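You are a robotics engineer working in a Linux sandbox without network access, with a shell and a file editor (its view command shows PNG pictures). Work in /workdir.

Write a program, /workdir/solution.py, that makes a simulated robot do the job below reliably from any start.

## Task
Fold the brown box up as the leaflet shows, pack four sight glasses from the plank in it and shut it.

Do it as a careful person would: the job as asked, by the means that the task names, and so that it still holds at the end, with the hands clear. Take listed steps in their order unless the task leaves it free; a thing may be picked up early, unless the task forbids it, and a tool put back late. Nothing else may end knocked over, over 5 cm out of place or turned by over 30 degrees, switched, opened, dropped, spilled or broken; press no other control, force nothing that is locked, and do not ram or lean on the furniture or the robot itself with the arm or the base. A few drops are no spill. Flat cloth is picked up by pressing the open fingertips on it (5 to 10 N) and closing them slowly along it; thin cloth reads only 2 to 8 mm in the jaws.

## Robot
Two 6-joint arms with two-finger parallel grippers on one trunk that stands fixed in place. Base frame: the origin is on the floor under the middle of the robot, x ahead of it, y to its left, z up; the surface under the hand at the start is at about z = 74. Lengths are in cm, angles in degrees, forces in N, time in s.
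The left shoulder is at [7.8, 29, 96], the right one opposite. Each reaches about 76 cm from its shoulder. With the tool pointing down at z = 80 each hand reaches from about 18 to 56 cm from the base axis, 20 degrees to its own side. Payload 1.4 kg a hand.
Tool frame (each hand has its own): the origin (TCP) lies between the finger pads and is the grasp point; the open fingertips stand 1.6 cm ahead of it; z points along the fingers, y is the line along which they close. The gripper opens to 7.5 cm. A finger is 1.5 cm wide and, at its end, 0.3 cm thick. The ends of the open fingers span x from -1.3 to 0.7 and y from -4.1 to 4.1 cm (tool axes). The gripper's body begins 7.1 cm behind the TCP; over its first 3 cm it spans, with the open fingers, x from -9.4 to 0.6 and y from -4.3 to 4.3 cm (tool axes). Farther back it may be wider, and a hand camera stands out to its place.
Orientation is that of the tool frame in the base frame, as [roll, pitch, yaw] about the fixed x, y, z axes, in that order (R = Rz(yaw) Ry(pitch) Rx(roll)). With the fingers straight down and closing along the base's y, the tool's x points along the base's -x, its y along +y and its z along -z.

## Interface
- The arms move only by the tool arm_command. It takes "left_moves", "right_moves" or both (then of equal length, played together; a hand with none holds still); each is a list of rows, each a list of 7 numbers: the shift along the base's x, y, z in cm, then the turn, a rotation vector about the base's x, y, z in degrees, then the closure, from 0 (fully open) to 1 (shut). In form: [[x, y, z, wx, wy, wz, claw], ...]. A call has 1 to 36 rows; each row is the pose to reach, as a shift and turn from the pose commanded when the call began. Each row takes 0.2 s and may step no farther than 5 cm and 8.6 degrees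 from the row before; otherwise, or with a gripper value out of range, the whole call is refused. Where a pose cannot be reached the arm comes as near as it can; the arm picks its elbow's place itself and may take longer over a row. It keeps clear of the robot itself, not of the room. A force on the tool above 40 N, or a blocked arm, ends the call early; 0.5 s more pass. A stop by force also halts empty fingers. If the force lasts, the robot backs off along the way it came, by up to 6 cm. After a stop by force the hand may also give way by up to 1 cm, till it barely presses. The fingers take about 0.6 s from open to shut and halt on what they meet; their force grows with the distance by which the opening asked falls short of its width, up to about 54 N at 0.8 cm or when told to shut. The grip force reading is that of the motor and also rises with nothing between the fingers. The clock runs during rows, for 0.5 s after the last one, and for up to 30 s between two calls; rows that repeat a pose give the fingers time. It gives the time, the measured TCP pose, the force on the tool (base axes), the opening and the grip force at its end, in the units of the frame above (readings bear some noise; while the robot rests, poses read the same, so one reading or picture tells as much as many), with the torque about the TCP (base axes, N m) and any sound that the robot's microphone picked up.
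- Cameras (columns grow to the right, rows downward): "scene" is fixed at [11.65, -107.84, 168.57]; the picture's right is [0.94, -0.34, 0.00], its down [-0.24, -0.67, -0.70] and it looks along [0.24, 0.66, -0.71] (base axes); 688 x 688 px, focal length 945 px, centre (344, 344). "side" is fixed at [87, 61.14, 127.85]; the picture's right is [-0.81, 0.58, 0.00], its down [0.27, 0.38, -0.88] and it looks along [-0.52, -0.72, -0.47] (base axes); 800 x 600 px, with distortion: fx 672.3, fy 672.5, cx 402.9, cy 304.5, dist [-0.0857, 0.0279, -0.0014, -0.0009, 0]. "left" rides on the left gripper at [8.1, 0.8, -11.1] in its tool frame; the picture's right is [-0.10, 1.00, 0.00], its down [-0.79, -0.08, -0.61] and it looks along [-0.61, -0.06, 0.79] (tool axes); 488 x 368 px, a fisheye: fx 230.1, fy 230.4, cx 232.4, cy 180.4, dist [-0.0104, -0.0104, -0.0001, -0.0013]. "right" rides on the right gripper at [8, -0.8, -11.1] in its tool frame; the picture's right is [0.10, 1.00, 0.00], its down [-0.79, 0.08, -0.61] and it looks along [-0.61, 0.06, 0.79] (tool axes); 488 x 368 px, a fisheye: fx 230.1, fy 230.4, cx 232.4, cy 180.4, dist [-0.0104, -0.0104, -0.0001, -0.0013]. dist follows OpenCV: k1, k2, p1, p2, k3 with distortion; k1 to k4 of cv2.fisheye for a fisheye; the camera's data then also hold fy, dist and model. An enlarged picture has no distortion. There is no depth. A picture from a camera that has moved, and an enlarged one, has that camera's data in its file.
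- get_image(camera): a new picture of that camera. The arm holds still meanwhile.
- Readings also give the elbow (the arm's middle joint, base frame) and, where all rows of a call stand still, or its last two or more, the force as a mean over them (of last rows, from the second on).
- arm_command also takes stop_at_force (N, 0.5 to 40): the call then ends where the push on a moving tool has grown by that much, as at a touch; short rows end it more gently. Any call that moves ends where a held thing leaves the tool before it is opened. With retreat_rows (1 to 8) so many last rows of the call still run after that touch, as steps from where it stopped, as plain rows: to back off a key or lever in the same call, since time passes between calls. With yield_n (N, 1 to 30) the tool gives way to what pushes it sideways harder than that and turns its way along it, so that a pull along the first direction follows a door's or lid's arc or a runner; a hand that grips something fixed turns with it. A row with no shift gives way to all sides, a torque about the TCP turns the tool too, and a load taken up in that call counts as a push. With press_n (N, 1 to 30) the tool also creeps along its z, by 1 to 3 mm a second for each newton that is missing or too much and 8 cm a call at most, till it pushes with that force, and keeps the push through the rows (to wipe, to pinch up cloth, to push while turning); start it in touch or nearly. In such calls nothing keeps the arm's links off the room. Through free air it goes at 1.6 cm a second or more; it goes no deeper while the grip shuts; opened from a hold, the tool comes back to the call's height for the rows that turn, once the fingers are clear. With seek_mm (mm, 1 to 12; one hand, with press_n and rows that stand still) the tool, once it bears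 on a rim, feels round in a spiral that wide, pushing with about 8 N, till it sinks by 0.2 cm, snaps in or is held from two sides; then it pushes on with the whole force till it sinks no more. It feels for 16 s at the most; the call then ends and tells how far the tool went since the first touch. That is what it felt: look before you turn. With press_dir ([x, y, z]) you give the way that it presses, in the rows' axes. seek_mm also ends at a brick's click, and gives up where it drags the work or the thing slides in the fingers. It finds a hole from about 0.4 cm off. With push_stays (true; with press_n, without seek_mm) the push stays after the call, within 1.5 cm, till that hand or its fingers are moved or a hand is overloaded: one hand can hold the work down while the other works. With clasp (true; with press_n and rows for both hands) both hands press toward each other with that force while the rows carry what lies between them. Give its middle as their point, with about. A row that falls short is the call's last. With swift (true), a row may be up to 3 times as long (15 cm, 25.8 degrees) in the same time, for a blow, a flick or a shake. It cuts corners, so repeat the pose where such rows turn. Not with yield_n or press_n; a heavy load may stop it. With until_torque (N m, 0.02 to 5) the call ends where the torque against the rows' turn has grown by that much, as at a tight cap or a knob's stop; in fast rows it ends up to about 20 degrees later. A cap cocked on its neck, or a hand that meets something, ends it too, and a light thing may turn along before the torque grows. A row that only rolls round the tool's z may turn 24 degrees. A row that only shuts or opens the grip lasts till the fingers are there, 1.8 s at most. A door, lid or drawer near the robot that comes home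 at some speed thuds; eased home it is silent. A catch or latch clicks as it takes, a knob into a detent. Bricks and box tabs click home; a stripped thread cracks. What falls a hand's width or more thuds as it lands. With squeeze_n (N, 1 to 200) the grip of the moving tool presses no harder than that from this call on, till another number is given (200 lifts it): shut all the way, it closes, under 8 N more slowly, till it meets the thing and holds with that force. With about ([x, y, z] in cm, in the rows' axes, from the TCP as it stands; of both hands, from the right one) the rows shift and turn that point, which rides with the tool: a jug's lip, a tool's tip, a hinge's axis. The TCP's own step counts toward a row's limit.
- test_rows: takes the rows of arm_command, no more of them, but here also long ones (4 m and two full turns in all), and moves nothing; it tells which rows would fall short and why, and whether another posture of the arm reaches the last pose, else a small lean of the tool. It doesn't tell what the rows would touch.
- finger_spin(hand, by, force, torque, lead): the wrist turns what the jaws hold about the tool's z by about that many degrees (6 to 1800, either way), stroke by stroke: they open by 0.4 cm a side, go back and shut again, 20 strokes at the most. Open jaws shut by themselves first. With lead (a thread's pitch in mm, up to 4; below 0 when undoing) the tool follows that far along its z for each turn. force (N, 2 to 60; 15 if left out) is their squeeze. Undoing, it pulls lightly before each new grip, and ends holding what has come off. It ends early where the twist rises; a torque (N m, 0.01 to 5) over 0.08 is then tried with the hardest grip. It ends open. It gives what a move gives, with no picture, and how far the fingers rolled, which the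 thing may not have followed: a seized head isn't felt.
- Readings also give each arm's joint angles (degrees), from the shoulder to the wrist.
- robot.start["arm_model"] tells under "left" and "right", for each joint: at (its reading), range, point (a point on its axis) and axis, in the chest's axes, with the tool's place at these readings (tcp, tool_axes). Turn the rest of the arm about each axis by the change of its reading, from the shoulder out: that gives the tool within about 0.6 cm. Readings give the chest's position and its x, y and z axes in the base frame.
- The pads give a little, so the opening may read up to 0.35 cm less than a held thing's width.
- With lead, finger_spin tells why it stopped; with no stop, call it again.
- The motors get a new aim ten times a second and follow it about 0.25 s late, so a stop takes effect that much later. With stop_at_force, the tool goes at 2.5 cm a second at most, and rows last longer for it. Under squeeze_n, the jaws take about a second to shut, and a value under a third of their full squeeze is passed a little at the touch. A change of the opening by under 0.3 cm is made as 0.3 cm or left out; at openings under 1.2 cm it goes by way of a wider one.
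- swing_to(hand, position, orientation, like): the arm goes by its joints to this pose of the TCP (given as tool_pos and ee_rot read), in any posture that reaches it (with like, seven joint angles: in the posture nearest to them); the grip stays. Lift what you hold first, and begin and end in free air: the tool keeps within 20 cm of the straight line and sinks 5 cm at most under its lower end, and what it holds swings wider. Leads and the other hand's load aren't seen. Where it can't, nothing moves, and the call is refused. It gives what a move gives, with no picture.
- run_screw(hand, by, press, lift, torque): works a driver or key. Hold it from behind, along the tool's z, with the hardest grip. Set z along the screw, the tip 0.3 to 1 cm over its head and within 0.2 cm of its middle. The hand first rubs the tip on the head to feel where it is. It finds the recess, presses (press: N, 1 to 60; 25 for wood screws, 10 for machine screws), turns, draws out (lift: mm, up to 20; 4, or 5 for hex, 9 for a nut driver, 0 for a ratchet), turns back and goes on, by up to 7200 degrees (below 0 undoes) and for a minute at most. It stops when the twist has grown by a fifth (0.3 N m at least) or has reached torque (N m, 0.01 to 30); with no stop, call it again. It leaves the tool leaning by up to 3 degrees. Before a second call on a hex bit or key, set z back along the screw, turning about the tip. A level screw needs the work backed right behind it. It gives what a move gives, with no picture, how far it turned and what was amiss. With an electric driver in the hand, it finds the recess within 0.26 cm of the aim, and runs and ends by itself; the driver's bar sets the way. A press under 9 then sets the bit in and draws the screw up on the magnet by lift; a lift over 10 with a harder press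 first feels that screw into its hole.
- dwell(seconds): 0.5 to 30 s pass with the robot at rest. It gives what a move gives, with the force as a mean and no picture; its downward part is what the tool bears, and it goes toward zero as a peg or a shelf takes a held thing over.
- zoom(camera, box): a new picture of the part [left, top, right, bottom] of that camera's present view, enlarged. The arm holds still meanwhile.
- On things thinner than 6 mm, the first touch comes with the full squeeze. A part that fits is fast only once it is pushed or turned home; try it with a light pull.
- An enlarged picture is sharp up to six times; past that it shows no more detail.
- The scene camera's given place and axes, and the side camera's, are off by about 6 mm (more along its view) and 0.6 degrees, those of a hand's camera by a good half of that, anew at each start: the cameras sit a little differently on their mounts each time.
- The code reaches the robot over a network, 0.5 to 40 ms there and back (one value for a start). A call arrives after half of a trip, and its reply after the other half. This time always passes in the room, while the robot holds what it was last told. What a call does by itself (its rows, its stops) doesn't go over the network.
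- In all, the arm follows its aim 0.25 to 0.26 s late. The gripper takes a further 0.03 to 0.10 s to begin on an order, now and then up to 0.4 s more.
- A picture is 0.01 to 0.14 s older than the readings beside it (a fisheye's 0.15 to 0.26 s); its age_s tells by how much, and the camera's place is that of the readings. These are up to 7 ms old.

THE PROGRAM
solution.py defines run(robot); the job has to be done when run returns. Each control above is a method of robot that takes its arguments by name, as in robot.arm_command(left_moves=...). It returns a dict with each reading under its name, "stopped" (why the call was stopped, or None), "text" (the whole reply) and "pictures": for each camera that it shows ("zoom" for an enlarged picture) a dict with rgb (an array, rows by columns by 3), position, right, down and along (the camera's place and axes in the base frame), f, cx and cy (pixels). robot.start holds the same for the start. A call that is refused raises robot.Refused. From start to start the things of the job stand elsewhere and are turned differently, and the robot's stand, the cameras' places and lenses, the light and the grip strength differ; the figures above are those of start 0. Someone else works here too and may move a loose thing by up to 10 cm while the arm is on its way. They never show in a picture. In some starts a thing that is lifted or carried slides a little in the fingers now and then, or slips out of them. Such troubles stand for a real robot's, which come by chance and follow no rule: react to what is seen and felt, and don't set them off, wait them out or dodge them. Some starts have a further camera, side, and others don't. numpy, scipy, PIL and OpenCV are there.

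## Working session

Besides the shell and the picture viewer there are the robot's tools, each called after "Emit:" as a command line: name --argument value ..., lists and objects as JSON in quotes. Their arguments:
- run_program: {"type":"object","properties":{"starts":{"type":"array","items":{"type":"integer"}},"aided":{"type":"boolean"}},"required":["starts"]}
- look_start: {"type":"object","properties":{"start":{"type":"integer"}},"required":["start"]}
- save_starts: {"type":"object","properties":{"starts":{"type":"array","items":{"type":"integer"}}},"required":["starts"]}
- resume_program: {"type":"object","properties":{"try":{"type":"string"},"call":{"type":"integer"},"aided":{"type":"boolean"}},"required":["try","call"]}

Start 0 reads:
time: 0.0
left_tool_pos: [30.07, 14.47, 99.07]
left_ee_rot: [-179.3, 0.1, 179.4]
left_contact_force: [-0.5, 0.0, -0.3]
left_moment: [-0.02, -0.01, 0.01]
left_opening: 7.5
left_finger_force: 0.1
left_joint angles: [28.4, 11.1, 0.0, 90.0, 78.5, 89.4, 27.8]
left_elbow: [12.21, 26.62, 121.9]
right_tool_pos: [31.47, -11.74, 97.9]
right_ee_rot: [-179.9, 0.6, -179.4]
right_contact_force: [-0.5, 0.1, 0.5]
right_moment: [-0.01, 0.01, -0.01]
right_opening: 7.5
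right_finger_force: 0.1
right_joint angles: [31.7, 16.8, 0.0, 85.4, 77.4, 90.4, 31.1]
right_elbow: [14.2, -24.9, 121.3]
chest position: [-0.0, -0.01, 96.01]
chest axes: [[1.0, 0.0, 0.0], [0.0, 1.0, 0.0], [0.0, 0.0, 1.0]]
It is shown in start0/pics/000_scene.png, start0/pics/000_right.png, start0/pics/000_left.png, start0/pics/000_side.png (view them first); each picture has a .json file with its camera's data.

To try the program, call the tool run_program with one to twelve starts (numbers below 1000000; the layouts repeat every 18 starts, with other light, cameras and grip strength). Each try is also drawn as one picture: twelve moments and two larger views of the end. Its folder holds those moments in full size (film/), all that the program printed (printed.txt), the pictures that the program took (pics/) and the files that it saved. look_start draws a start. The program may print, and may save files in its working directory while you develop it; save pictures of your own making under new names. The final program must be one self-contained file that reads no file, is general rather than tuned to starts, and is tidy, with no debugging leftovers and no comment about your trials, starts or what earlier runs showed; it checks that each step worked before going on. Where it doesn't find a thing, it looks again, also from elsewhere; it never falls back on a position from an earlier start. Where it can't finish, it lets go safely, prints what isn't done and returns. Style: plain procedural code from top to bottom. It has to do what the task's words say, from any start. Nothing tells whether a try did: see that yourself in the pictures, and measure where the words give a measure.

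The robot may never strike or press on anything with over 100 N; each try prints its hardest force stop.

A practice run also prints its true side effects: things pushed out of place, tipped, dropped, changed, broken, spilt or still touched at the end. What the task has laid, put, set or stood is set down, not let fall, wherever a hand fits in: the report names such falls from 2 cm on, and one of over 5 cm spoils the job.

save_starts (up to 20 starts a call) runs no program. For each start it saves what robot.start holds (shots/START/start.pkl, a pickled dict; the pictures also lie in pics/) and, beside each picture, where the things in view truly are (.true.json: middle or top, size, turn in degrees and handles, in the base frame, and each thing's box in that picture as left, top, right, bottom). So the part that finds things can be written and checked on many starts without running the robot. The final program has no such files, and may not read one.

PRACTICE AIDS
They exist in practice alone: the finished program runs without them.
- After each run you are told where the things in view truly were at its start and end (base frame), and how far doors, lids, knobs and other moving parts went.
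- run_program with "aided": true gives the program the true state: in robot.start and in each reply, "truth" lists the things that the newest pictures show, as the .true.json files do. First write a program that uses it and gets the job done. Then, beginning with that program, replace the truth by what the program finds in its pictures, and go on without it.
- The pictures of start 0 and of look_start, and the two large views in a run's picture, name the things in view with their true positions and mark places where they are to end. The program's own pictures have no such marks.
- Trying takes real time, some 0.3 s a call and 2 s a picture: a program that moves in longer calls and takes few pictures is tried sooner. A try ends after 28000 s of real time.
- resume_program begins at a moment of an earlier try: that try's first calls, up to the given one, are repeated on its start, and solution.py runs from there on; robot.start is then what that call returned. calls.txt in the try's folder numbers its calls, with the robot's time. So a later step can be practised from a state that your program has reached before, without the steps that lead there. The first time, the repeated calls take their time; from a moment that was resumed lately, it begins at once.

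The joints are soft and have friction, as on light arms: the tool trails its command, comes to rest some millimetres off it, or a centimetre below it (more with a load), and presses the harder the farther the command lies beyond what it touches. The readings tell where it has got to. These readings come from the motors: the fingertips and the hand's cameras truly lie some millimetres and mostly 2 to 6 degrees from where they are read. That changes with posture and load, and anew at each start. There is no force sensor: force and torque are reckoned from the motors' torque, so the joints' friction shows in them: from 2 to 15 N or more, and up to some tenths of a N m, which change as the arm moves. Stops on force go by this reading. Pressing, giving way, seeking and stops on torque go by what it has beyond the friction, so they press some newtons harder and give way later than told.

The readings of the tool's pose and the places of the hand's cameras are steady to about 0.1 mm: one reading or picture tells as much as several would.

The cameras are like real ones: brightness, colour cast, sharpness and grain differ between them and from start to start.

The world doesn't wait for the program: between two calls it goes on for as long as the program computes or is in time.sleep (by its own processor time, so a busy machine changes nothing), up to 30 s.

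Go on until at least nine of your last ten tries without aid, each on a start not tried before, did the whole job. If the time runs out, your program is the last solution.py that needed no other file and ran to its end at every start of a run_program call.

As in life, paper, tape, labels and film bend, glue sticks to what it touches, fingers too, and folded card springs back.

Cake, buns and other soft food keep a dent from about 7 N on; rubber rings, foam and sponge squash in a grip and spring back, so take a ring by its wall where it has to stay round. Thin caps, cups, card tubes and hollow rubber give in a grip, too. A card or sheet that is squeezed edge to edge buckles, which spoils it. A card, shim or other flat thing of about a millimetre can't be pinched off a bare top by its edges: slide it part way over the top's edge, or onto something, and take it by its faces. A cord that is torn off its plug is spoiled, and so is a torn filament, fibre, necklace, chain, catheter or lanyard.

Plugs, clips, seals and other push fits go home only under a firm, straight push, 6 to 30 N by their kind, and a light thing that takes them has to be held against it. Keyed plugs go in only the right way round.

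```bash
cd /workdir; ls -laR . | head -60; nproc; free -g; python3 -V
```

```text
.:
total 16
drwxr-xr-x  4 agent agent 4096 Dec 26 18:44 .
drwxr-xr-x 22 root  root  4096 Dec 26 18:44 ..
drwxr-xr-x  2 agent agent 4096 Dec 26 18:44 pics
drwxr-xr-x  3 agent agent 4096 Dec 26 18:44 start0

./pics:
total 8
drwxr-xr-x 2 agent agent 4096 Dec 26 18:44 .
drwxr-xr-x 4 agent agent 4096 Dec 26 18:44 ..

./start0:
total 12
drwxr-xr-x 3 agent agent 4096 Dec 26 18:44 .
drwxr-xr-x 4 agent agent 4096 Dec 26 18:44 ..
drwxr-xr-x 2 agent agent 4096 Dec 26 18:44 pics

./start0/pics:
total 1852
drwxr-xr-x 2 agent agent   4096 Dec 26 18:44 .
drwxr-xr-x 3 agent agent   4096 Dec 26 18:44 ..
-rw-r--r-- 1 agent agent    272 Jan  1  1970 000_left.json
-rw-r--r-- 1 agent agent 249626 Jan  1  1970 000_left.png
-rw-r--r-- 1 agent agent    277 Jan  1  1970 000_right.json
-rw-r--r-- 1 agent agent 273163 Jan  1  1970 000_right.png
-rw-r--r-- 1 agent agent    198 Jan  1  1970 000_scene.json
-rw-r--r-- 1 agent agent 687941 Jan  1  1970 000_scene.png
-rw-r--r-- 1 agent agent    275 Jan  1  1970 000_side.json
-rw-r--r-- 1 agent agent 657322 Jan  1  1970 000_side.png
2
               total        used        free      shared  buff/cache   available
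Mem:               3           0           3           0           0           3
Swap:              0           0           0
Python 3.13.15
```

View /workdir/start0/pics/000_scene.png

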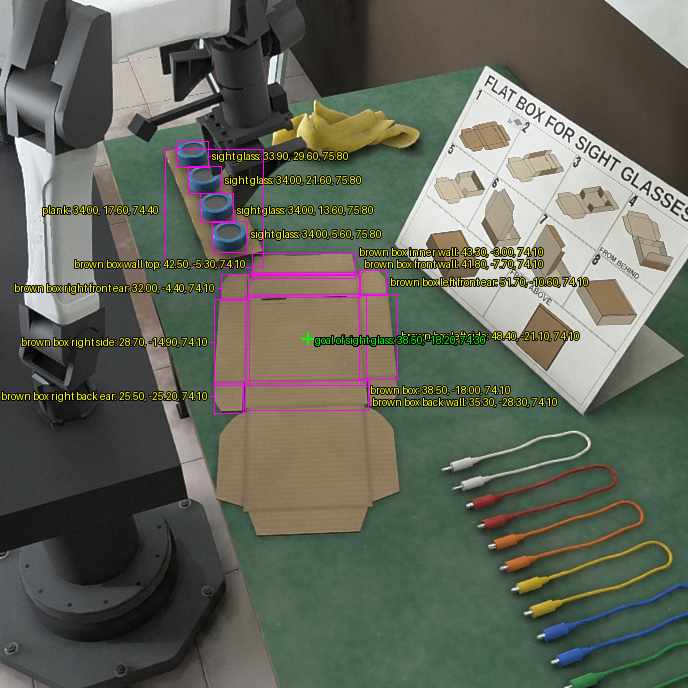

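View /workdir/start0/pics/000_right.png

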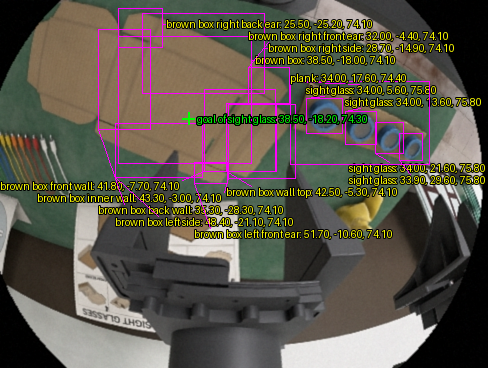

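View /workdir/start0/pics/000_left.png

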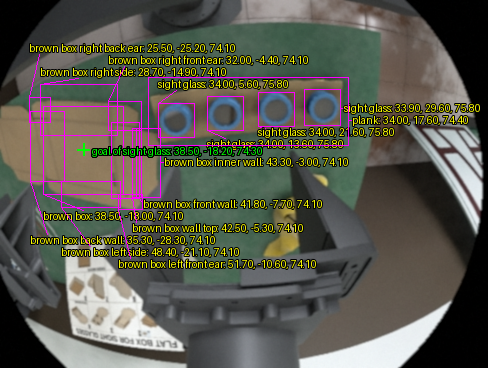

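View /workdir/start0/pics/000_side.png

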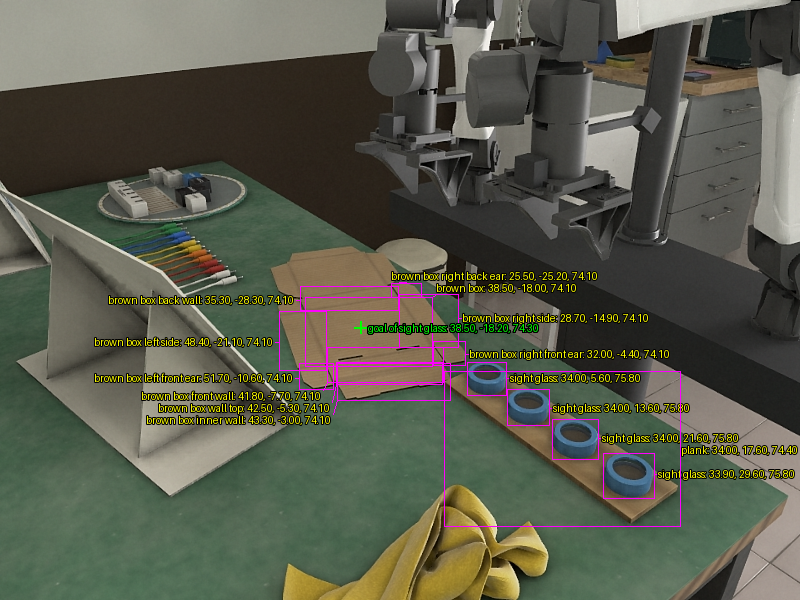

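Emit:
save_starts --starts '[0,1,2,3,4,5,6,7,8,9,10,11,12,13,14,15,16,17]'

```text
shots/0: start.pkl, pics/000_scene.true.json, pics/000_right.true.json, pics/000_left.true.json, pics/000_side.true.json
shots/1: start.pkl, pics/000_scene.true.json, pics/000_right.true.json, pics/000_left.true.json, pics/000_side.true.json
shots/2: start.pkl, pics/000_scene.true.json, pics/000_right.true.json, pics/000_left.true.json, pics/000_side.true.json
shots/3: start.pkl, pics/000_scene.true.json, pics/000_right.true.json, pics/000_left.true.json, pics/000_side.true.json
shots/4: start.pkl, pics/000_scene.true.json, pics/000_right.true.json, pics/000_left.true.json, pics/000_side.true.json
shots/5: start.pkl, pics/000_scene.true.json, pics/000_right.true.json, pics/000_left.true.json, pics/000_side.true.json
shots/6: start.pkl, pics/000_scene.true.json, pics/000_right.true.json, pics/000_left.true.json, pics/000_side.true.json
shots/7: start.pkl, pics/000_scene.true.json, pics/000_right.true.json, pics/000_left.true.json, pics/000_side.true.json
shots/8: start.pkl, pics/000_scene.true.json, pics/000_right.true.json, pics/000_left.true.json, pics/000_side.true.json
shots/9: start.pkl, pics/000_scene.true.json, pics/000_right.true.json, pics/000_left.true.json, pics/000_side.true.json
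shots/10: start.pkl, pics/000_scene.true.json, pics/000_right.true.json, pics/000_left.true.json, pics/000_side.true.json
shots/11: start.pkl, pics/000_scene.true.json, pics/000_right.true.json, pics/000_left.true.json, pics/000_side.true.json
shots/12: start.pkl, pics/000_scene.true.json, pics/000_right.true.json, pics/000_left.true.json, pics/000_side.true.json
shots/13: start.pkl, pics/000_scene.true.json, pics/000_right.true.json, pics/000_left.true.json, pics/000_side.true.json
shots/14: start.pkl, pics/000_scene.true.json, pics/000_right.true.json, pics/000_left.true.json, pics/000_side.true.json
shots/15: start.pkl, pics/000_scene.true.json, pics/000_right.true.json, pics/000_left.true.json, pics/000_side.true.json
shots/16: start.pkl, pics/000_scene.true.json, pics/000_right.true.json, pics/000_left.true.json, pics/000_side.true.json
shots/17: start.pkl, pics/000_scene.true.json, pics/000_right.true.json, pics/000_left.true.json, pics/000_side.true.json
```

```bash
cd /workdir; cat start0/pics/*.json; ls -R shots | head -40; pip list 2>/dev/null
```

```text
{"position": [21.98, 15.4, 110.1], "right": [0.1092, 0.994, -0.013], "down": [0.7839, -0.078, 0.6161], "along": [0.6113, -0.0775, -0.7876], "f": 230.1, "cx": 232.4, "cy": 180.4, "fy": 230.4, "dist": [-0.0104, -0.0104, -0.0001, -0.0013], "model": "fisheye", "age_s": 0.231}{"position": [23.32, -12.54, 108.94], "right": [-0.1063, 0.9943, -0.0049], "down": [0.7784, 0.0862, 0.6219], "along": [0.6187, 0.0622, -0.7831], "f": 230.1, "cx": 232.4, "cy": 180.4, "fy": 230.4, "dist": [-0.0104, -0.0104, -0.0001, -0.0013], "model": "fisheye", "age_s": 0.238}{"position": [11.65, -107.84, 168.57], "right": [0.9412, -0.3378, 0.0], "down": [-0.2412, -0.6721, -0.7001], "along": [0.2365, 0.6589, -0.7141], "f": 945.1, "cx": 344.0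, "cy": 344.0, "age_s": 0.059}{"position": [87.0, 61.14, 127.85], "right": [-0.8117, 0.5841, 0.0], "down": [0.2742, 0.3811, -0.8829], "along": [-0.5157, -0.7167, -0.4695], "f": 672.3, "cx": 402.9, "cy": 304.5, "fy": 672.5, "dist": [-0.0857, 0.0279, -0.0014, -0.0009, 0], "model": "radial", "age_s": 0.071}shots:
0
1
10
11
12
13
14
15
16
17
2
3
4
5
6
7
8
9

shots/0:
pics
start.pkl

shots/0/pics:
000_left.json
000_left.png
000_left.true.json
000_right.json
000_right.png
000_right.true.json
000_scene.json
000_scene.png
000_scene.true.json
000_side.json
000_side.png
000_side.true.json

shots/1:
pics
```

```bash
cd /workdir; mkdir -p view; python3 -c "
import cv2,numpy as np
for g in range(2):
    ims=[cv2.resize(cv2.imread(f'shots/{i}/pics/000_scene.png'),(600,600),interpolation=cv2.INTER_AREA) for i in range(9*g,9*g+9)]
    for i,im in enumerate(ims): cv2.putText(im,str(i+9*g),(5,30),0,1,(0,0,255),2)
    cv2.imwrite(f'view/all{g}.png',np.vstack([np.hstack(ims[3*r:3*r+3]) for r in range(3)]))
"
```

```text
(no output)
```

View /workdir/view/all0.png

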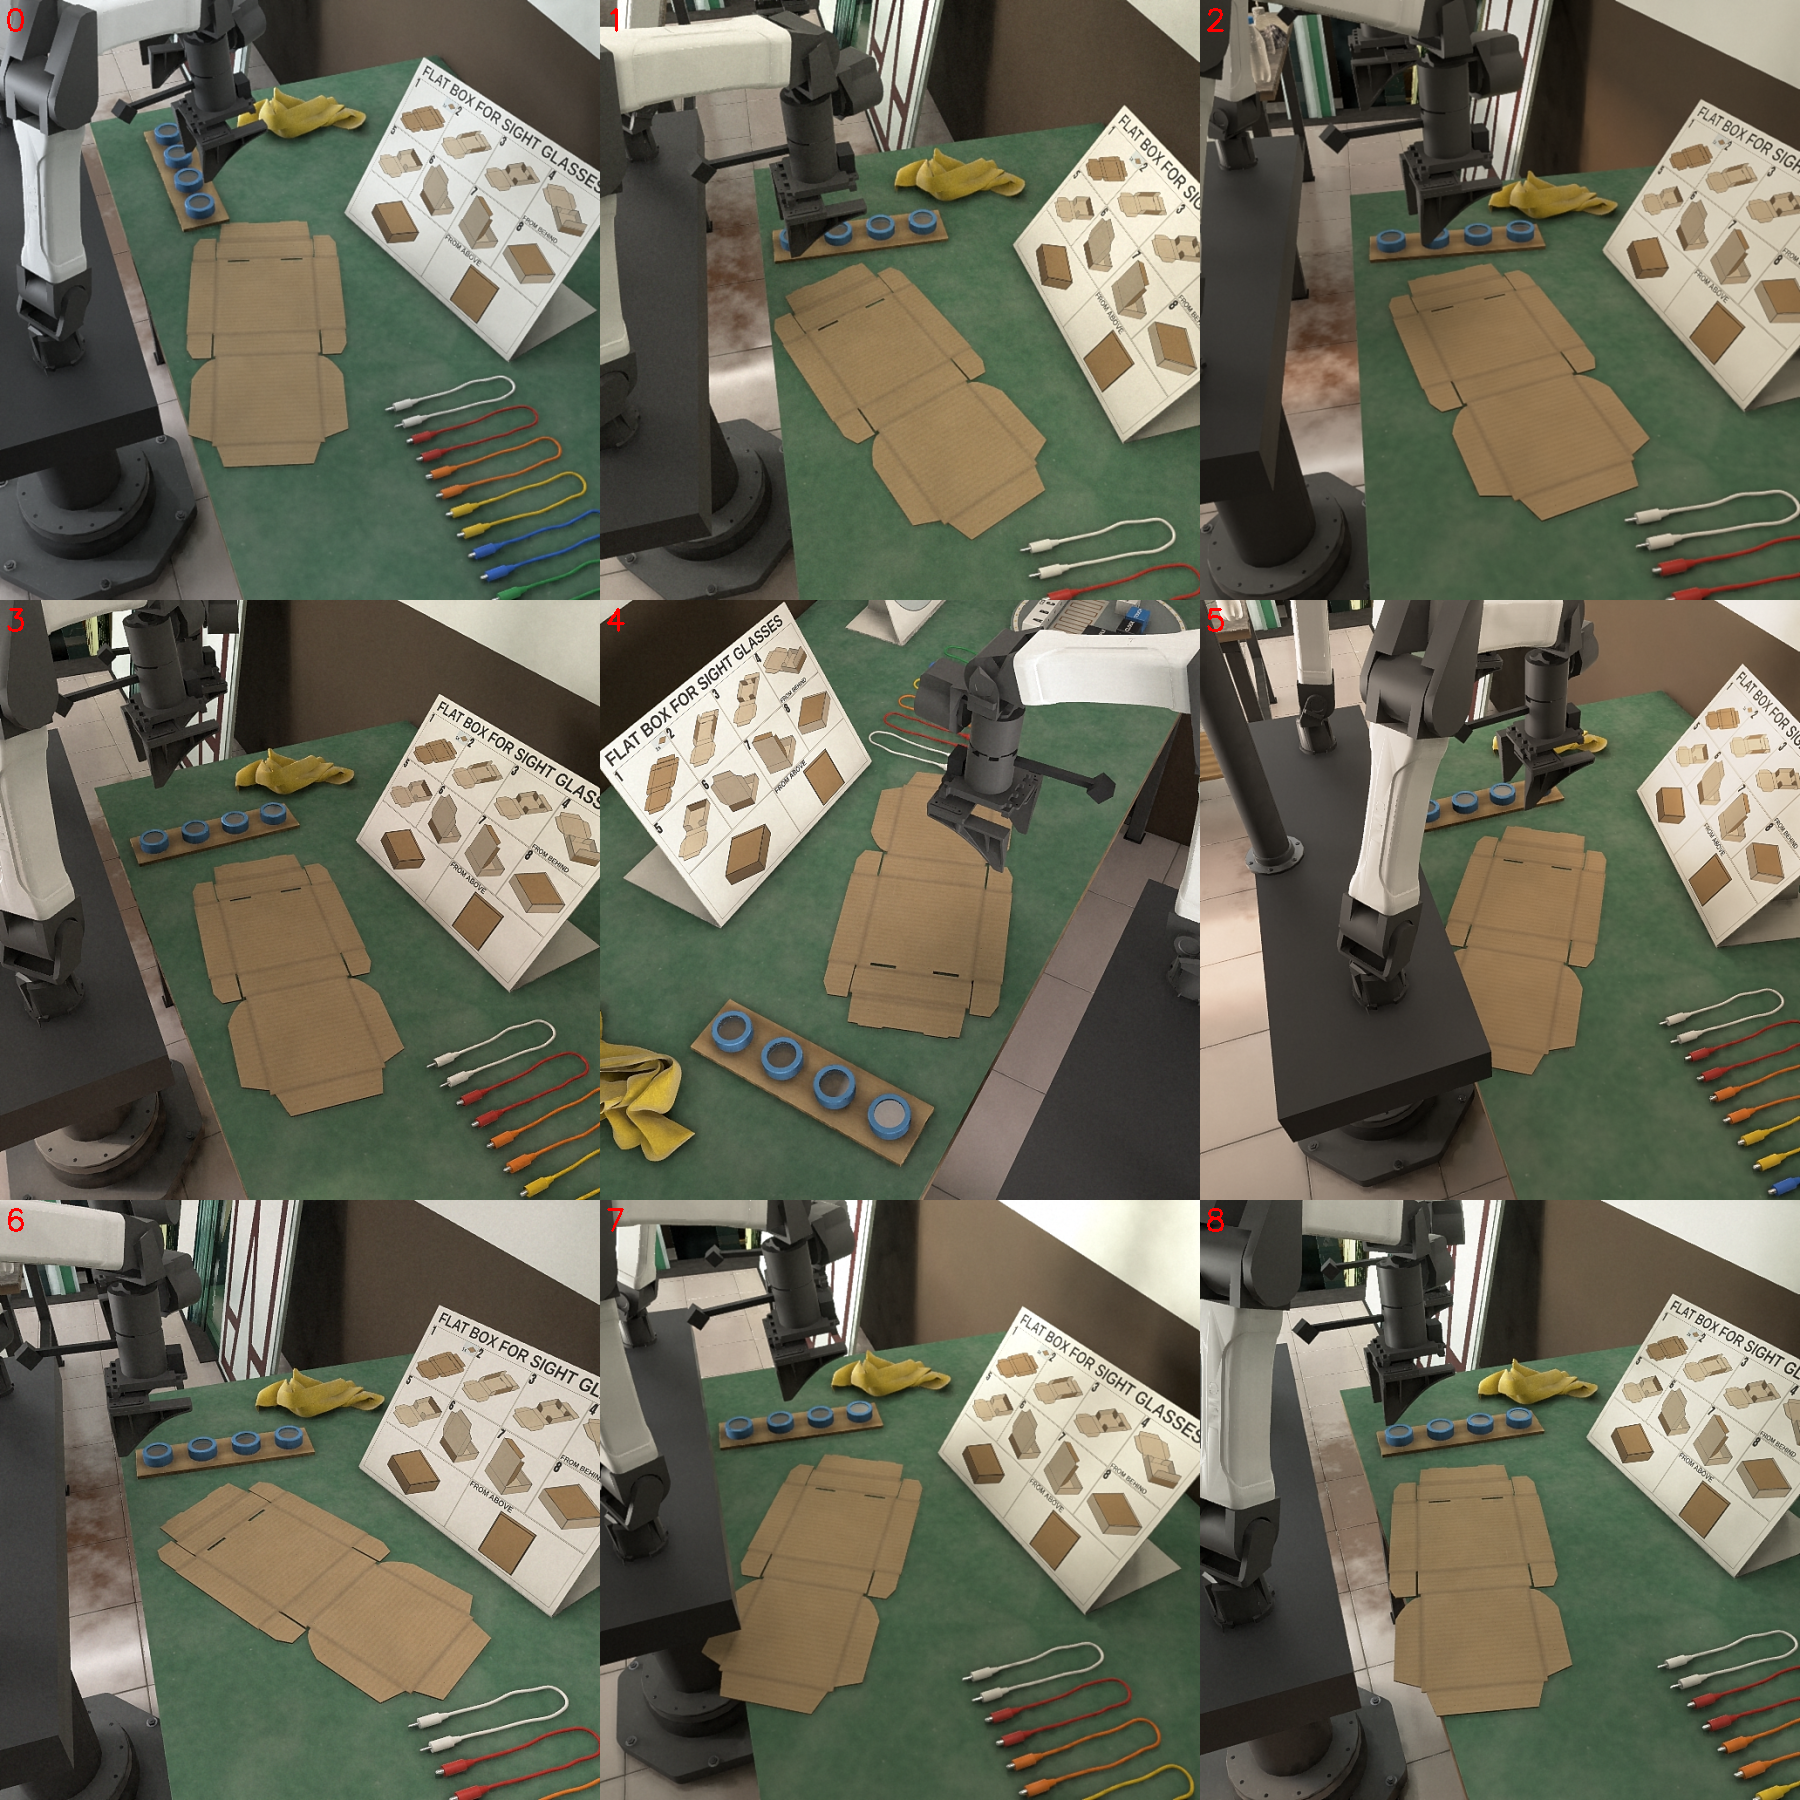

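View /workdir/view/all1.png

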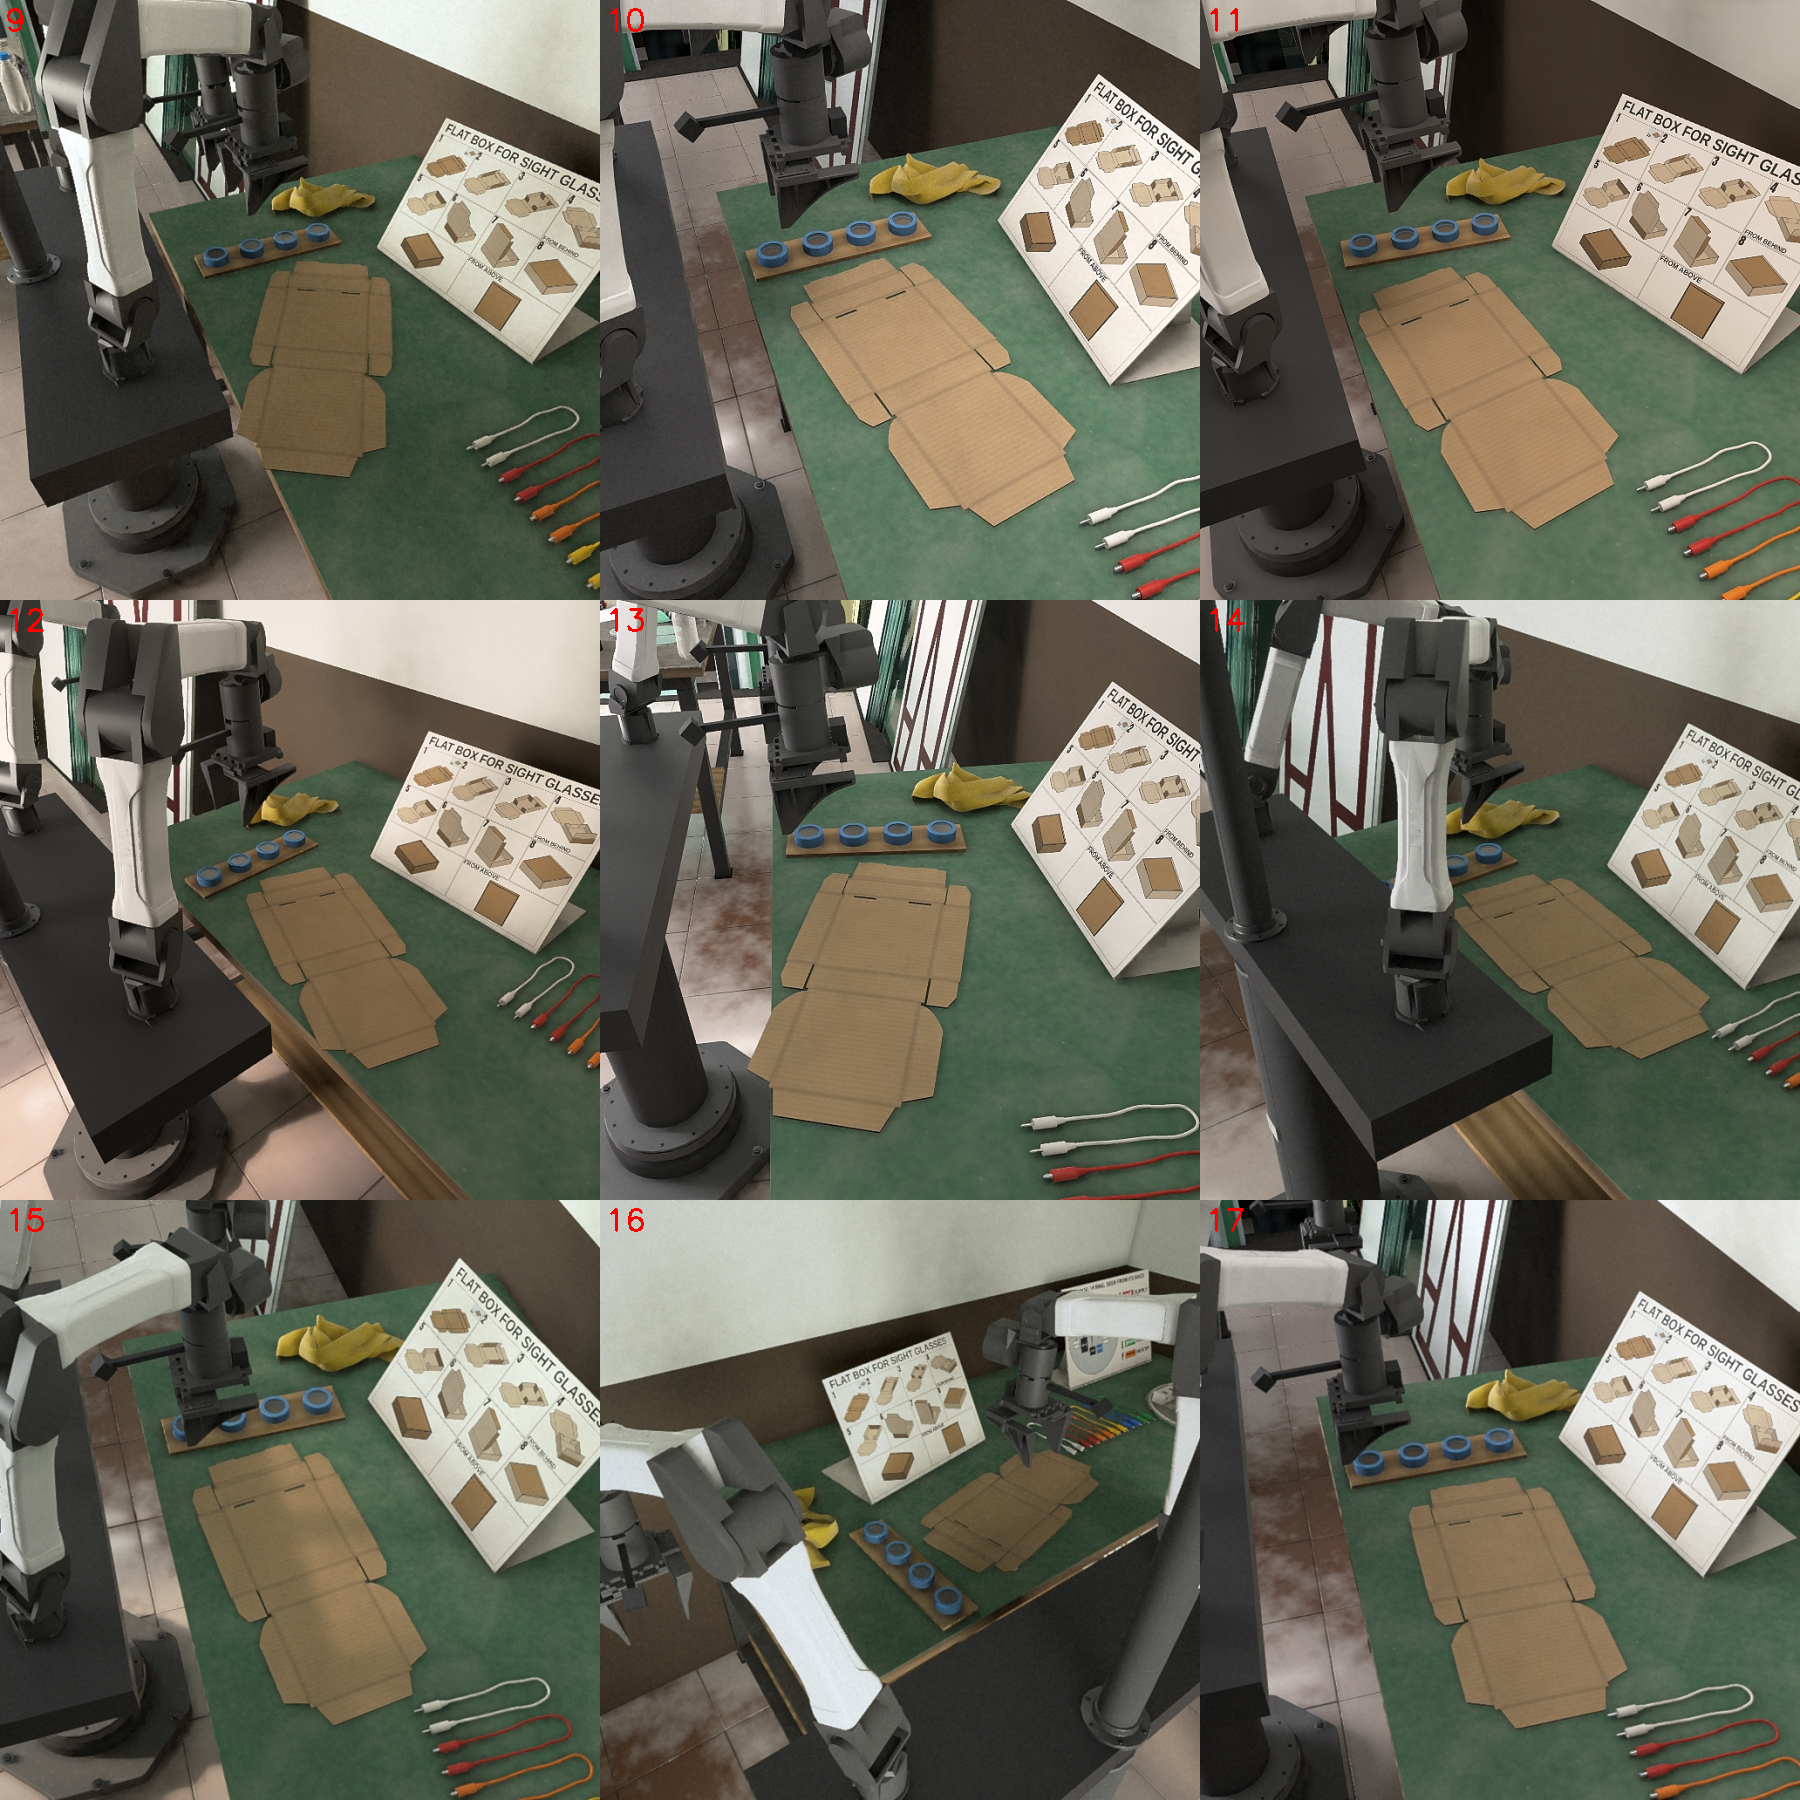

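```bash
cd /workdir; python3 -c "
import json,pickle,glob
for i in range(18):
    T={}
    gl=[]
    for f in glob.glob(f'shots/{i}/pics/*.true.json'):
        for t in json.load(open(f))['things']:
            if t['name']=='sight glass':
                if t['centre'] not in [g['centre'] for g in gl]: gl.append(t)
            else: T[t['name']]=t
    s=pickle.load(open(f'shots/{i}/start.pkl','rb'))
    b=T['brown box'];p=T['plank']
    print(i,'box',b['centre'],b['size'],b['yaw'],'in',T['brown box inside']['size'],'plank',p['centre'],p['size'],p['yaw'],len(gl),gl[0]['size'], 'cam',s['pictures']['scene']['position'],s['pictures']['scene']['f'],s['left_tool_pos'],s['right_tool_pos'],s['chest position'],[n for n in T if not n.startswith('brown')])
"
```

```text
0 box [38.5, -18.0, 74.1] [16.3, 17.3, 0.3] 163.0 in [13.6, 13.6] plank [34.0, 17.6, 74.4] [8.5, 32.0, 0.8] 0.0 4 [5.2, 5.2, 2.0] cam [  11.65 -107.84  168.57] 945.1 [30.07, 14.47, 99.07] [31.47, -11.74, 97.9] [-0.0, -0.01, 96.01] ['plank']
1 box [41.3, -15.8, 74.1] [16.3, 17.3, 0.3] -160.0 in [13.6, 13.6] plank [43.3, 10.5, 74.4] [8.5, 32.0, 0.8] -92.0 4 [5.2, 5.2, 2.0] cam [ 31.4  -76.24 151.49] 707.3 [31.82, 53.39, 95.29] [31.17, -12.04, 97.65] [0.02, -0.0, 96.01] ['plank']Traceback (most recent call last):
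  File "<string>", line 12, in <module>
    b=T['brown box'];p=T['plank']
                       ~^^^^^^^^^
KeyError: 'plank'
```

```bash
cd /workdir; python3 -c "
import json,pickle,glob
for i in range(18):
    T={}
    gl=[]
    for f in glob.glob(f'shots/{i}/pics/*.true.json'):
        for t in json.load(open(f))['things']:
            if t['name']=='sight glass':
                if t['centre'] not in [g['centre'] for g in gl]: gl.append(t)
            else: T[t['name']]=t
    s=pickle.load(open(f'shots/{i}/start.pkl','rb'))
    b=T['brown box'];p=T.get('plank',{})
    print(i,'box',b['centre'],b['size'],b['yaw'],'plank',p.get('centre'),p.get('yaw'),[g['centre'][:2] for g in gl],gl[0]['size'], 'cam',s['pictures']['scene']['position'],s['pictures']['scene']['f'],s['pictures']['scene']['rgb'].shape,s['left_tool_pos'],s['right_tool_pos'],list(s['pictures']))
    if i==0:
        for n in T: print(n)
"
```

```text
0 box [38.5, -18.0, 74.1] [16.3, 17.3, 0.3] 163.0 plank [34.0, 17.6, 74.4] 0.0 [[34.0, 21.6], [34.0, 13.6], [33.9, 29.6], [34.0, 5.6]] [5.2, 5.2, 2.0] cam [  11.65 -107.84  168.57] 945.1 (688, 688, 3) [30.07, 14.47, 99.07] [31.47, -11.74, 97.9] ['scene', 'right', 'left', 'side']
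brown box
brown box inside
brown box right side
brown box right front ear
plank
brown box front wall
brown box wall top
brown box inner wall
brown box right back ear
brown box back wall
brown box left side
brown box left front ear
1 box [41.3, -15.8, 74.1] [16.3, 17.3, 0.3] -160.0 plank [43.3, 10.5, 74.4] -92.0 [[47.3, 10.3], [31.3, 10.9], [55.3, 10.1], [39.3, 10.6]] [5.2, 5.2, 2.0] cam [ 31.4  -76.24 151.49] 707.3 (688, 688, 3) [31.82, 53.39, 95.29] [31.17, -12.04, 97.65] ['scene', 'right', 'left', 'side']
2 box [44.3, -15.9, 74.1] [16.3, 17.3, 0.3] -171.0 plank None None [[32.2, 11.9], [48.2, 10.9], [40.2, 11.4], [56.2, 10.3]] [5.2, 5.2, 2.0] cam [ 31.09 -86.44 132.1 ] 697.2 (688, 688, 3) [30.43, 14.27, 102.24] [35.56, -17.26, 95.33] ['scene', 'right', 'left', 'side']
3 box [39.5, -18.9, 74.1] [16.3, 17.3, 0.3] 171.0 plank [38.7, 9.7, 74.4] -92.0 [[50.7, 9.3], [34.7, 9.8], [26.7, 10.0], [42.7, 9.6]] [5.2, 5.2, 2.0] cam [ 14.05 -82.56 143.12] 684.6 (688, 688, 3) [34.97, 18.74, 95.26] [26.19, -8.13, 101.2] ['scene', 'right', 'left', 'side']
4 box [43.4, -29.4, 74.1] [16.3, 17.3, 0.3] -161.0 plank None None [[48.7, -0.7], [32.7, -0.4], [40.7, -0.6], [56.7, -0.9]] [5.2, 5.2, 2.0] cam [  9.82  36.34 171.81] 945.1 (688, 688, 3) [29.64, 39.71, 95.17] [32.46, -32.12, 95.23] ['scene', 'right', 'left', 'side']
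5 box [34.1, -11.3, 74.1] [16.3, 17.3, 0.3] 148.0 plank [34.9, 15.9, 74.4] -90.0 [[38.9, 15.9], [22.9, 15.8], [30.9, 15.9], [46.9, 16.0]] [5.2, 5.2, 2.0] cam [  6.22 -74.9  146.69] 665.3 (688, 688, 3) [30.54, 25.29, 95.36] [32.57, -7.93, 95.41] ['scene', 'right', 'left', 'side']
6 box [45.3, -13.4, 74.1] [16.3, 17.3, 0.3] -148.0 plank [43.6, 14.9, 74.4] -94.0 [[47.6, 14.6], [39.6, 15.2], [55.6, 14.0], [31.7, 15.8]] [5.2, 5.2, 2.0] cam [ 28.74 -82.15 140.65] 728.1 (688, 688, 3) [28.49, 17.86, 100.28] [26.99, -5.73, 95.27] ['scene', 'right', 'left', 'side']
7 box [33.7, -23.3, 74.1] [16.3, 17.3, 0.3] 150.0 plank [33.6, 6.4, 74.4] -94.0 [[45.6, 5.4], [29.6, 6.7], [21.6, 7.3], [37.6, 6.1]] [5.2, 5.2, 2.0] cam [ 21.19 -92.16 143.66] 668.9 (688, 688, 3) [31.94, 9.73, 95.39] [29.36, -15.76, 98.22] ['scene', 'right', 'left', 'side']
8 box [37.8, -13.1, 74.1] [16.3, 17.3, 0.3] 167.0 plank [45.0, 15.5, 74.4] -94.0 [[49.0, 15.3], [41.0, 15.8], [33.0, 16.3], [57.0, 14.8]] [5.2, 5.2, 2.0] cam [ 17.29 -84.14 138.08] 705.8 (688, 688, 3) [34.81, 18.69, 95.3] [27.14, -4.92, 95.27] ['scene', 'right', 'left', 'side']
9 box [41.7, -21.9, 74.1] [16.3, 17.3, 0.3] 148.0 plank [40.8, 3.7, 74.4] -92.0 [[36.9, 3.8], [28.9, 4.0], [52.8, 3.3], [44.8, 3.6]] [5.2, 5.2, 2.0] cam [  6.32 -85.64 138.82] 593.0 (688, 688, 3) [31.4, 11.98, 95.25] [29.82, -15.45, 99.51] ['scene', 'right', 'left', 'side']
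10 box [43.9, -19.7, 74.1] [16.3, 17.3, 0.3] -171.0 plank [42.7, 5.1, 74.4] -89.0 [[30.7, 4.9], [46.7, 5.2], [38.7, 5.1], [54.7, 5.3]] [5.2, 5.2, 2.0] cam [ 19.84 -84.51 141.85] 735.2 (688, 688, 3) [26.89, 44.42, 99.63] [30.36, -13.92, 97.62] ['scene', 'right', 'left', 'side']
11 box [35.3, -22.6, 74.1] [16.3, 17.3, 0.3] -173.0 plank None None [[43.1, 5.1], [51.0, 4.2], [27.2, 6.8], [35.1, 5.9]] [5.2, 5.2, 2.0] cam [ 15.45 -86.37 142.81] 669.1 (688, 688, 3) [27.63, 43.97, 100.14] [28.27, -18.19, 101.92] ['scene', 'right', 'left', 'side']
12 box [43.7, -22.2, 74.1] [16.3, 17.3, 0.3] 162.0 plank [45.4, 3.7, 74.4] -89.0 [[41.4, 3.6], [49.4, 3.8], [33.4, 3.4], [57.4, 4.0]] [5.2, 5.2, 2.0] cam [ -6.93 -79.18 140.37] 578.7 (688, 688, 3) [35.05, 49.37, 95.33] [30.45, -13.74, 100.47] ['scene', 'right', 'left', 'side']
13 box [46.6, -21.6, 74.1] [16.3, 17.3, 0.3] 161.0 plank [48.7, 4.0, 74.4] -95.0 [[60.7, 2.9], [36.8, 5.1], [44.7, 4.4], [52.7, 3.6]] [5.2, 5.2, 2.0] cam [ 38.16 -94.74 136.84] 727.9 (688, 688, 3) [32.02, 9.46, 95.29] [34.26, -19.68, 95.27] ['scene', 'right', 'left', 'side']
14 box [40.3, -11.6, 74.1] [16.3, 17.3, 0.3] 175.0 plank [33.5, 14.4, 74.4] -89.0 [[45.5, 14.7], [21.5, 14.1], [29.5, 14.3], [37.5, 14.5]] [5.2, 5.2, 2.0] cam [ -30.19 -100.7   149.73] 925.6 (688, 688, 3) [35.84, 17.12, 95.36] [26.66, -6.18, 98.81] ['scene', 'right', 'left', 'side']
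15 box [43.7, -16.9, 74.1] [16.3, 17.3, 0.3] -174.0 plank [44.5, 8.7, 74.4] -90.0 [[48.5, 8.7], [32.5, 8.7], [56.5, 8.7], [40.5, 8.7]] [5.2, 5.2, 2.0] cam [ 23.69 -92.86 182.31] 945.1 (688, 688, 3) [36.39, 15.92, 95.31] [30.57, -13.45, 101.16] ['scene', 'right', 'left', 'side']
16 box [45.3, -26.8, 74.1] [16.3, 17.3, 0.3] -167.0 plank [42.7, -0.2, 74.4] -88.0 [[38.8, -0.3], [30.8, -0.5], [46.7, 0.0], [54.7, 0.2]] [5.2, 5.2, 2.0] cam [-21.27  46.2  152.59] 625.8 (688, 688, 3) [36.67, 46.43, 95.06] [32.81, -22.22, 99.52] ['scene', 'right', 'left', 'side']
17 box [52.5, -17.3, 74.1] [16.3, 17.3, 0.3] 178.0 plank [48.5, 9.5, 74.4] -89.0 [[52.5, 9.5], [36.5, 9.2], [60.5, 9.7], [44.5, 9.4]] [5.2, 5.2, 2.0] cam [  24.79 -109.52  162.58] 945.1 (688, 688, 3) [33.64, 51.31, 95.2] [31.46, -11.2, 95.32] ['scene', 'right', 'left', 'side']
```

```bash
cd /workdir; cat > solution.py <<'EOF'
import numpy as np, cv2, pickle
def run(robot):
    for n,b in enumerate([[0,0,230,390],[0,130,115,245],[90,70,205,185],[0,230,115,345],[110,10,225,125],[90,150,205,265],[50,100,165,215],[30,170,145,285],[130,80,245,195],[255,270,490,505],[270,370,470,520], [200,160,480,340]]):
        r=robot.zoom(camera='scene',box=b)
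        p=r['pictures']['zoom']
        print(n,{k:(v.shape if k=='rgb' else v) for k,v in p.items()}, r.keys())
    print(r['text'])
EOF
```

```text
(no output)
```

Emit:
run_program --starts '[4]' --aided true

```text
start 4: the program ran to its end; ended at 0 s after 12 calls; force stops 0; side effects: none; picture: runs/002_start4/film.png
truly, at the start (base frame, cm): brown box middle [43.4, -29.4, 74.1], turned -161.0 degrees; sight glass middle [48.7, -0.7, 75.8], turned 79.0 degrees; brown box inside top [43.4, -29.6, 74.3], turned -161.0 degrees; sight glass middle [32.7, -0.4, 75.8], turned -1.0 degrees; sight glass middle [40.7, -0.6, 75.8], turned 39.0 degrees; sight glass middle [56.7, -0.9, 75.8], turned 119.0 degrees; brown box right side middle [33.6, -32.8, 74.1], turned to 0.0 degrees (shut 90.0, open 0.0); brown box right front ear middle [30.0, -22.4, 74.1], turned to -0.0 degrees (shut 90.0, open 0.0); brown box right back ear middle [37.2, -42.9, 74.1], turned to 0.0 degrees (shut 90.0, open 0.0); brown box front wall middle [39.8, -19.2, 74.1], turned to -0.0 degrees (shut 90.0, open 0.0); brown box back wall middle [46.9, -39.6, 74.1], turned to -0.0 degrees (shut 90.0, open 0.0); brown box wall top middle [39.0, -16.8, 74.1], turned to -0.0 degrees (shut 90.0, open 0.0); brown box inner wall middle [38.2, -14.5, 74.1], turned to 0.0 degrees (shut 90.0, open 0.0); brown box left side middle [53.1, -26.0, 74.1], turned to 0.0 degrees (shut 90.0, open 0.0); brown box right lid wing middle [41.6, -52.7, 74.1], turned to 0.0 degrees (shut 90.0, open 0.0); brown box left front ear middle [49.4, -15.6, 74.1], turned to -0.0 degrees (shut 90.0, open 0.0)
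truly, at the end (base frame, cm): brown box middle [43.4, -29.4, 74.1], turned -161.0 degrees; sight glass middle [48.7, -0.7, 75.8], turned 79.0 degrees; brown box inside top [43.4, -29.6, 74.3], turned -161.0 degrees; sight glass middle [32.7, -0.4, 75.8], turned -1.0 degrees; sight glass middle [40.7, -0.6, 75.8], turned 39.0 degrees; sight glass middle [56.7, -0.9, 75.8], turned 119.0 degrees; brown box right side middle [33.6, -32.8, 74.1], turned to 0.0 degrees (shut 90.0, open 0.0); brown box right front ear middle [30.0, -22.4, 74.1], turned to -0.0 degrees (shut 90.0, open 0.0); brown box right back ear middle [37.2, -42.9, 74.1], turned to 0.0 degrees (shut 90.0, open 0.0); brown box front wall middle [39.8, -19.2, 74.1], turned to -0.0 degrees (shut 90.0, open 0.0); brown box back wall middle [46.9, -39.6, 74.1], turned to -0.0 degrees (shut 90.0, open 0.0); brown box wall top middle [39.0, -16.8, 74.1], turned to -0.0 degrees (shut 90.0, open 0.0); brown box inner wall middle [38.2, -14.5, 74.1], turned to 0.0 degrees (shut 90.0, open 0.0); brown box left side middle [53.1, -26.0, 74.1], turned to 0.0 degrees (shut 90.0, open 0.0); brown box right lid wing middle [41.6, -52.7, 74.1], turned to 0.0 degrees (shut 90.0, open 0.0); brown box left front ear middle [49.4, -15.6, 74.1], turned to -0.0 degrees (shut 90.0, open 0.0)
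truly, parts that move: brown box right side turns from 90 (shut) to 0 (open) degrees: 0 at the start, 0 to 0 on the way, 0 at the end; brown box right front ear turns from 90 (shut) to 0 (open) degrees: -0 at the start, -0 to -0 on the way, -0 at the end; brown box right back ear turns from 90 (shut) to 0 (open) degrees: 0 at the start, 0 to 0 on the way, 0 at the end; brown box front wall turns from 90 (shut) to 0 (open) degrees: -0 at the start, -0 to -0 on the way, -0 at the end; brown box back wall turns from 90 (shut) to 0 (open) degrees: -0 at the start, -0 to -0 on the way, -0 at the end; brown box wall top turns from 90 (shut) to 0 (open) degrees: -0 at the start, -0 to -0 on the way, -0 at the end; brown box inner wall turns from 90 (shut) to 0 (open) degrees: 0 at the start, 0 to 0 on the way, 0 at the end; brown box left side turns from 90 (shut) to 0 (open) degrees: 0 at the start, 0 to 0 on the way, 0 at the end
-0.4803,  0.    ]), 'down': array([-0.3745,  0.684 , -0.626 ]), 'along': array([ 0.3007, -0.5491, -0.7798]), 'f': 5654.4, 'cx': 1519.6, 'cy': 1160.6, 'age_s': 0.033, 'rgb': (688, 688, 3)} dict_keys(['stopped', 'text', '5.98 times; it has an f, cx and cy of its own', 'truth', 'pictures'])
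6 {'position': array([  9.82,  36.34, 171.81]), 'right': array([-0.8771, -0.4803,  0.    ]), 'down': array([-0.3745,  0.684 , -0.626 ]), 'along': array([ 0.3007, -0.5491, -0.7798]), 'f': 5654.4, 'cx': 1758.9, 'cy': 1459.8, 'age_s': 0.043, 'rgb': (688, 688, 3)} dict_keys(['stopped', 'text', '5.98 times; it has an f, cx and cy of its own', 'truth', 'pictures'])
7 {'position': array([  9.82,  36.34, 171.81]), 'right': array([-0.8771, -0.4803,  0.    ]), 'down': array([-0.3745,  0.684 , -0.626 ]), 'along': array([ 0.3007, -0.5491, -0.7798]), 'f': 5654.4, 'cx': 1878.5, 'cy': 1041.0, 'age_s': 0.04, 'rgb': (688, 688, 3)} dict_keys(['stopped', 'text', '5.98 times; it has an f, cx and cy of its own', 'truth', 'pictures'])
8 {'position': array([  9.82,  36.34, 171.81]), 'right': array([-0.8771, -0.4803,  0.    ]), 'down': array([-0.3745,  0.684 , -0.626 ]), 'along': array([ 0.3007, -0.5491, -0.7798]), 'f': 5654.4, 'cx': 1280.3, 'cy': 1579.4, 'age_s': 0.036, 'rgb': (688, 688, 3)} dict_keys(['stopped', 'text', '5.98 times; it has an f, cx and cy of its own', 'truth', 'pictures'])
9 {'position': array([  9.82,  36.34, 171.81]), 'right': array([-0.8771, -0.4803,  0.    ]), 'down': array([-0.3745,  0.684 , -0.626 ]), 'along': array([ 0.3007, -0.5491, -0.7798]), 'f': 2767.0, 'cx': 260.6, 'cy': 216.6, 'age_s': 0.033, 'rgb': (688, 688, 3)} dict_keys(['stopped', 'text', '2.93 times; it has an f, cx and cy of its own', 'truth', 'pictures'])
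10 {'position': array([  9.82,  36.34, 171.81]), 'right': array([-0.8771, -0.4803,  0.    ]), 'down': array([-0.3745,  0.684 , -0.626 ]), 'along': array([ 0.3007, -0.5491, -0.7798]), 'f': 3251.3, 'cx': 254.6, 'cy': -3.4, 'age_s': 0.02, 'rgb': (688, 688, 3)} dict_keys(['stopped', 'text', '3.44 times; it has an f, cx and cy of its own', 'truth', 'pictures'])
11 {'position': array([  9.82,  36.34, 171.81]), 'right': array([-0.8771, -0.4803,  0.    ]), 'down': array([-0.3745,  0.684 , -0.626 ]), 'along': array([ 0.3007, -0.5491, -0.7798]), 'f': 2322.3, 'cx': 353.8, 'cy': 575.0, 'age_s': 0.027, 'rgb': (688, 688, 3)} dict_keys(['stopped', 'text', '2.46 times; it has an f, cx and cy of its own', 'truth', 'pictures'])
2.46 times; it has an f, cx and cy of its own
```

```bash
cd /workdir; ls -R runs/002_start4 | head -80; cat runs/002_start4/calls.txt
```

```text
runs/002_start4:
calls.txt
film
film.png
pics
printed.txt
solution.py

runs/002_start4/film:
00_0s.png
01_0s.png
02_0s.png
03_0s.png
04_0s.png
05_0s.png
06_0s.png
07_0s.png
08_0s.png
09_0s.png
10_0s.png
11_0s.png

runs/002_start4/pics:
000_left.json
000_left.png
000_right.json
000_right.png
000_scene.json
000_scene.png
000_side.json
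000_side.png
001_zoom.json
001_zoom.png
002_zoom.json
002_zoom.png
003_zoom.json
003_zoom.png
004_zoom.json
004_zoom.png
005_zoom.json
005_zoom.png
006_zoom.json
006_zoom.png
007_zoom.json
007_zoom.png
008_zoom.json
008_zoom.png
009_zoom.json
009_zoom.png
010_zoom.json
010_zoom.png
011_zoom.json
011_zoom.png
012_zoom.json
012_zoom.png
1 0.1 s zoom
2 0.1 s zoom
3 0.1 s zoom
4 0.2 s zoom
5 0.2 s zoom
6 0.2 s zoom
7 0.2 s zoom
8 0.3 s zoom
9 0.3 s zoom
10 0.3 s zoom
11 0.3 s zoom
12 0.4 s zoom
```

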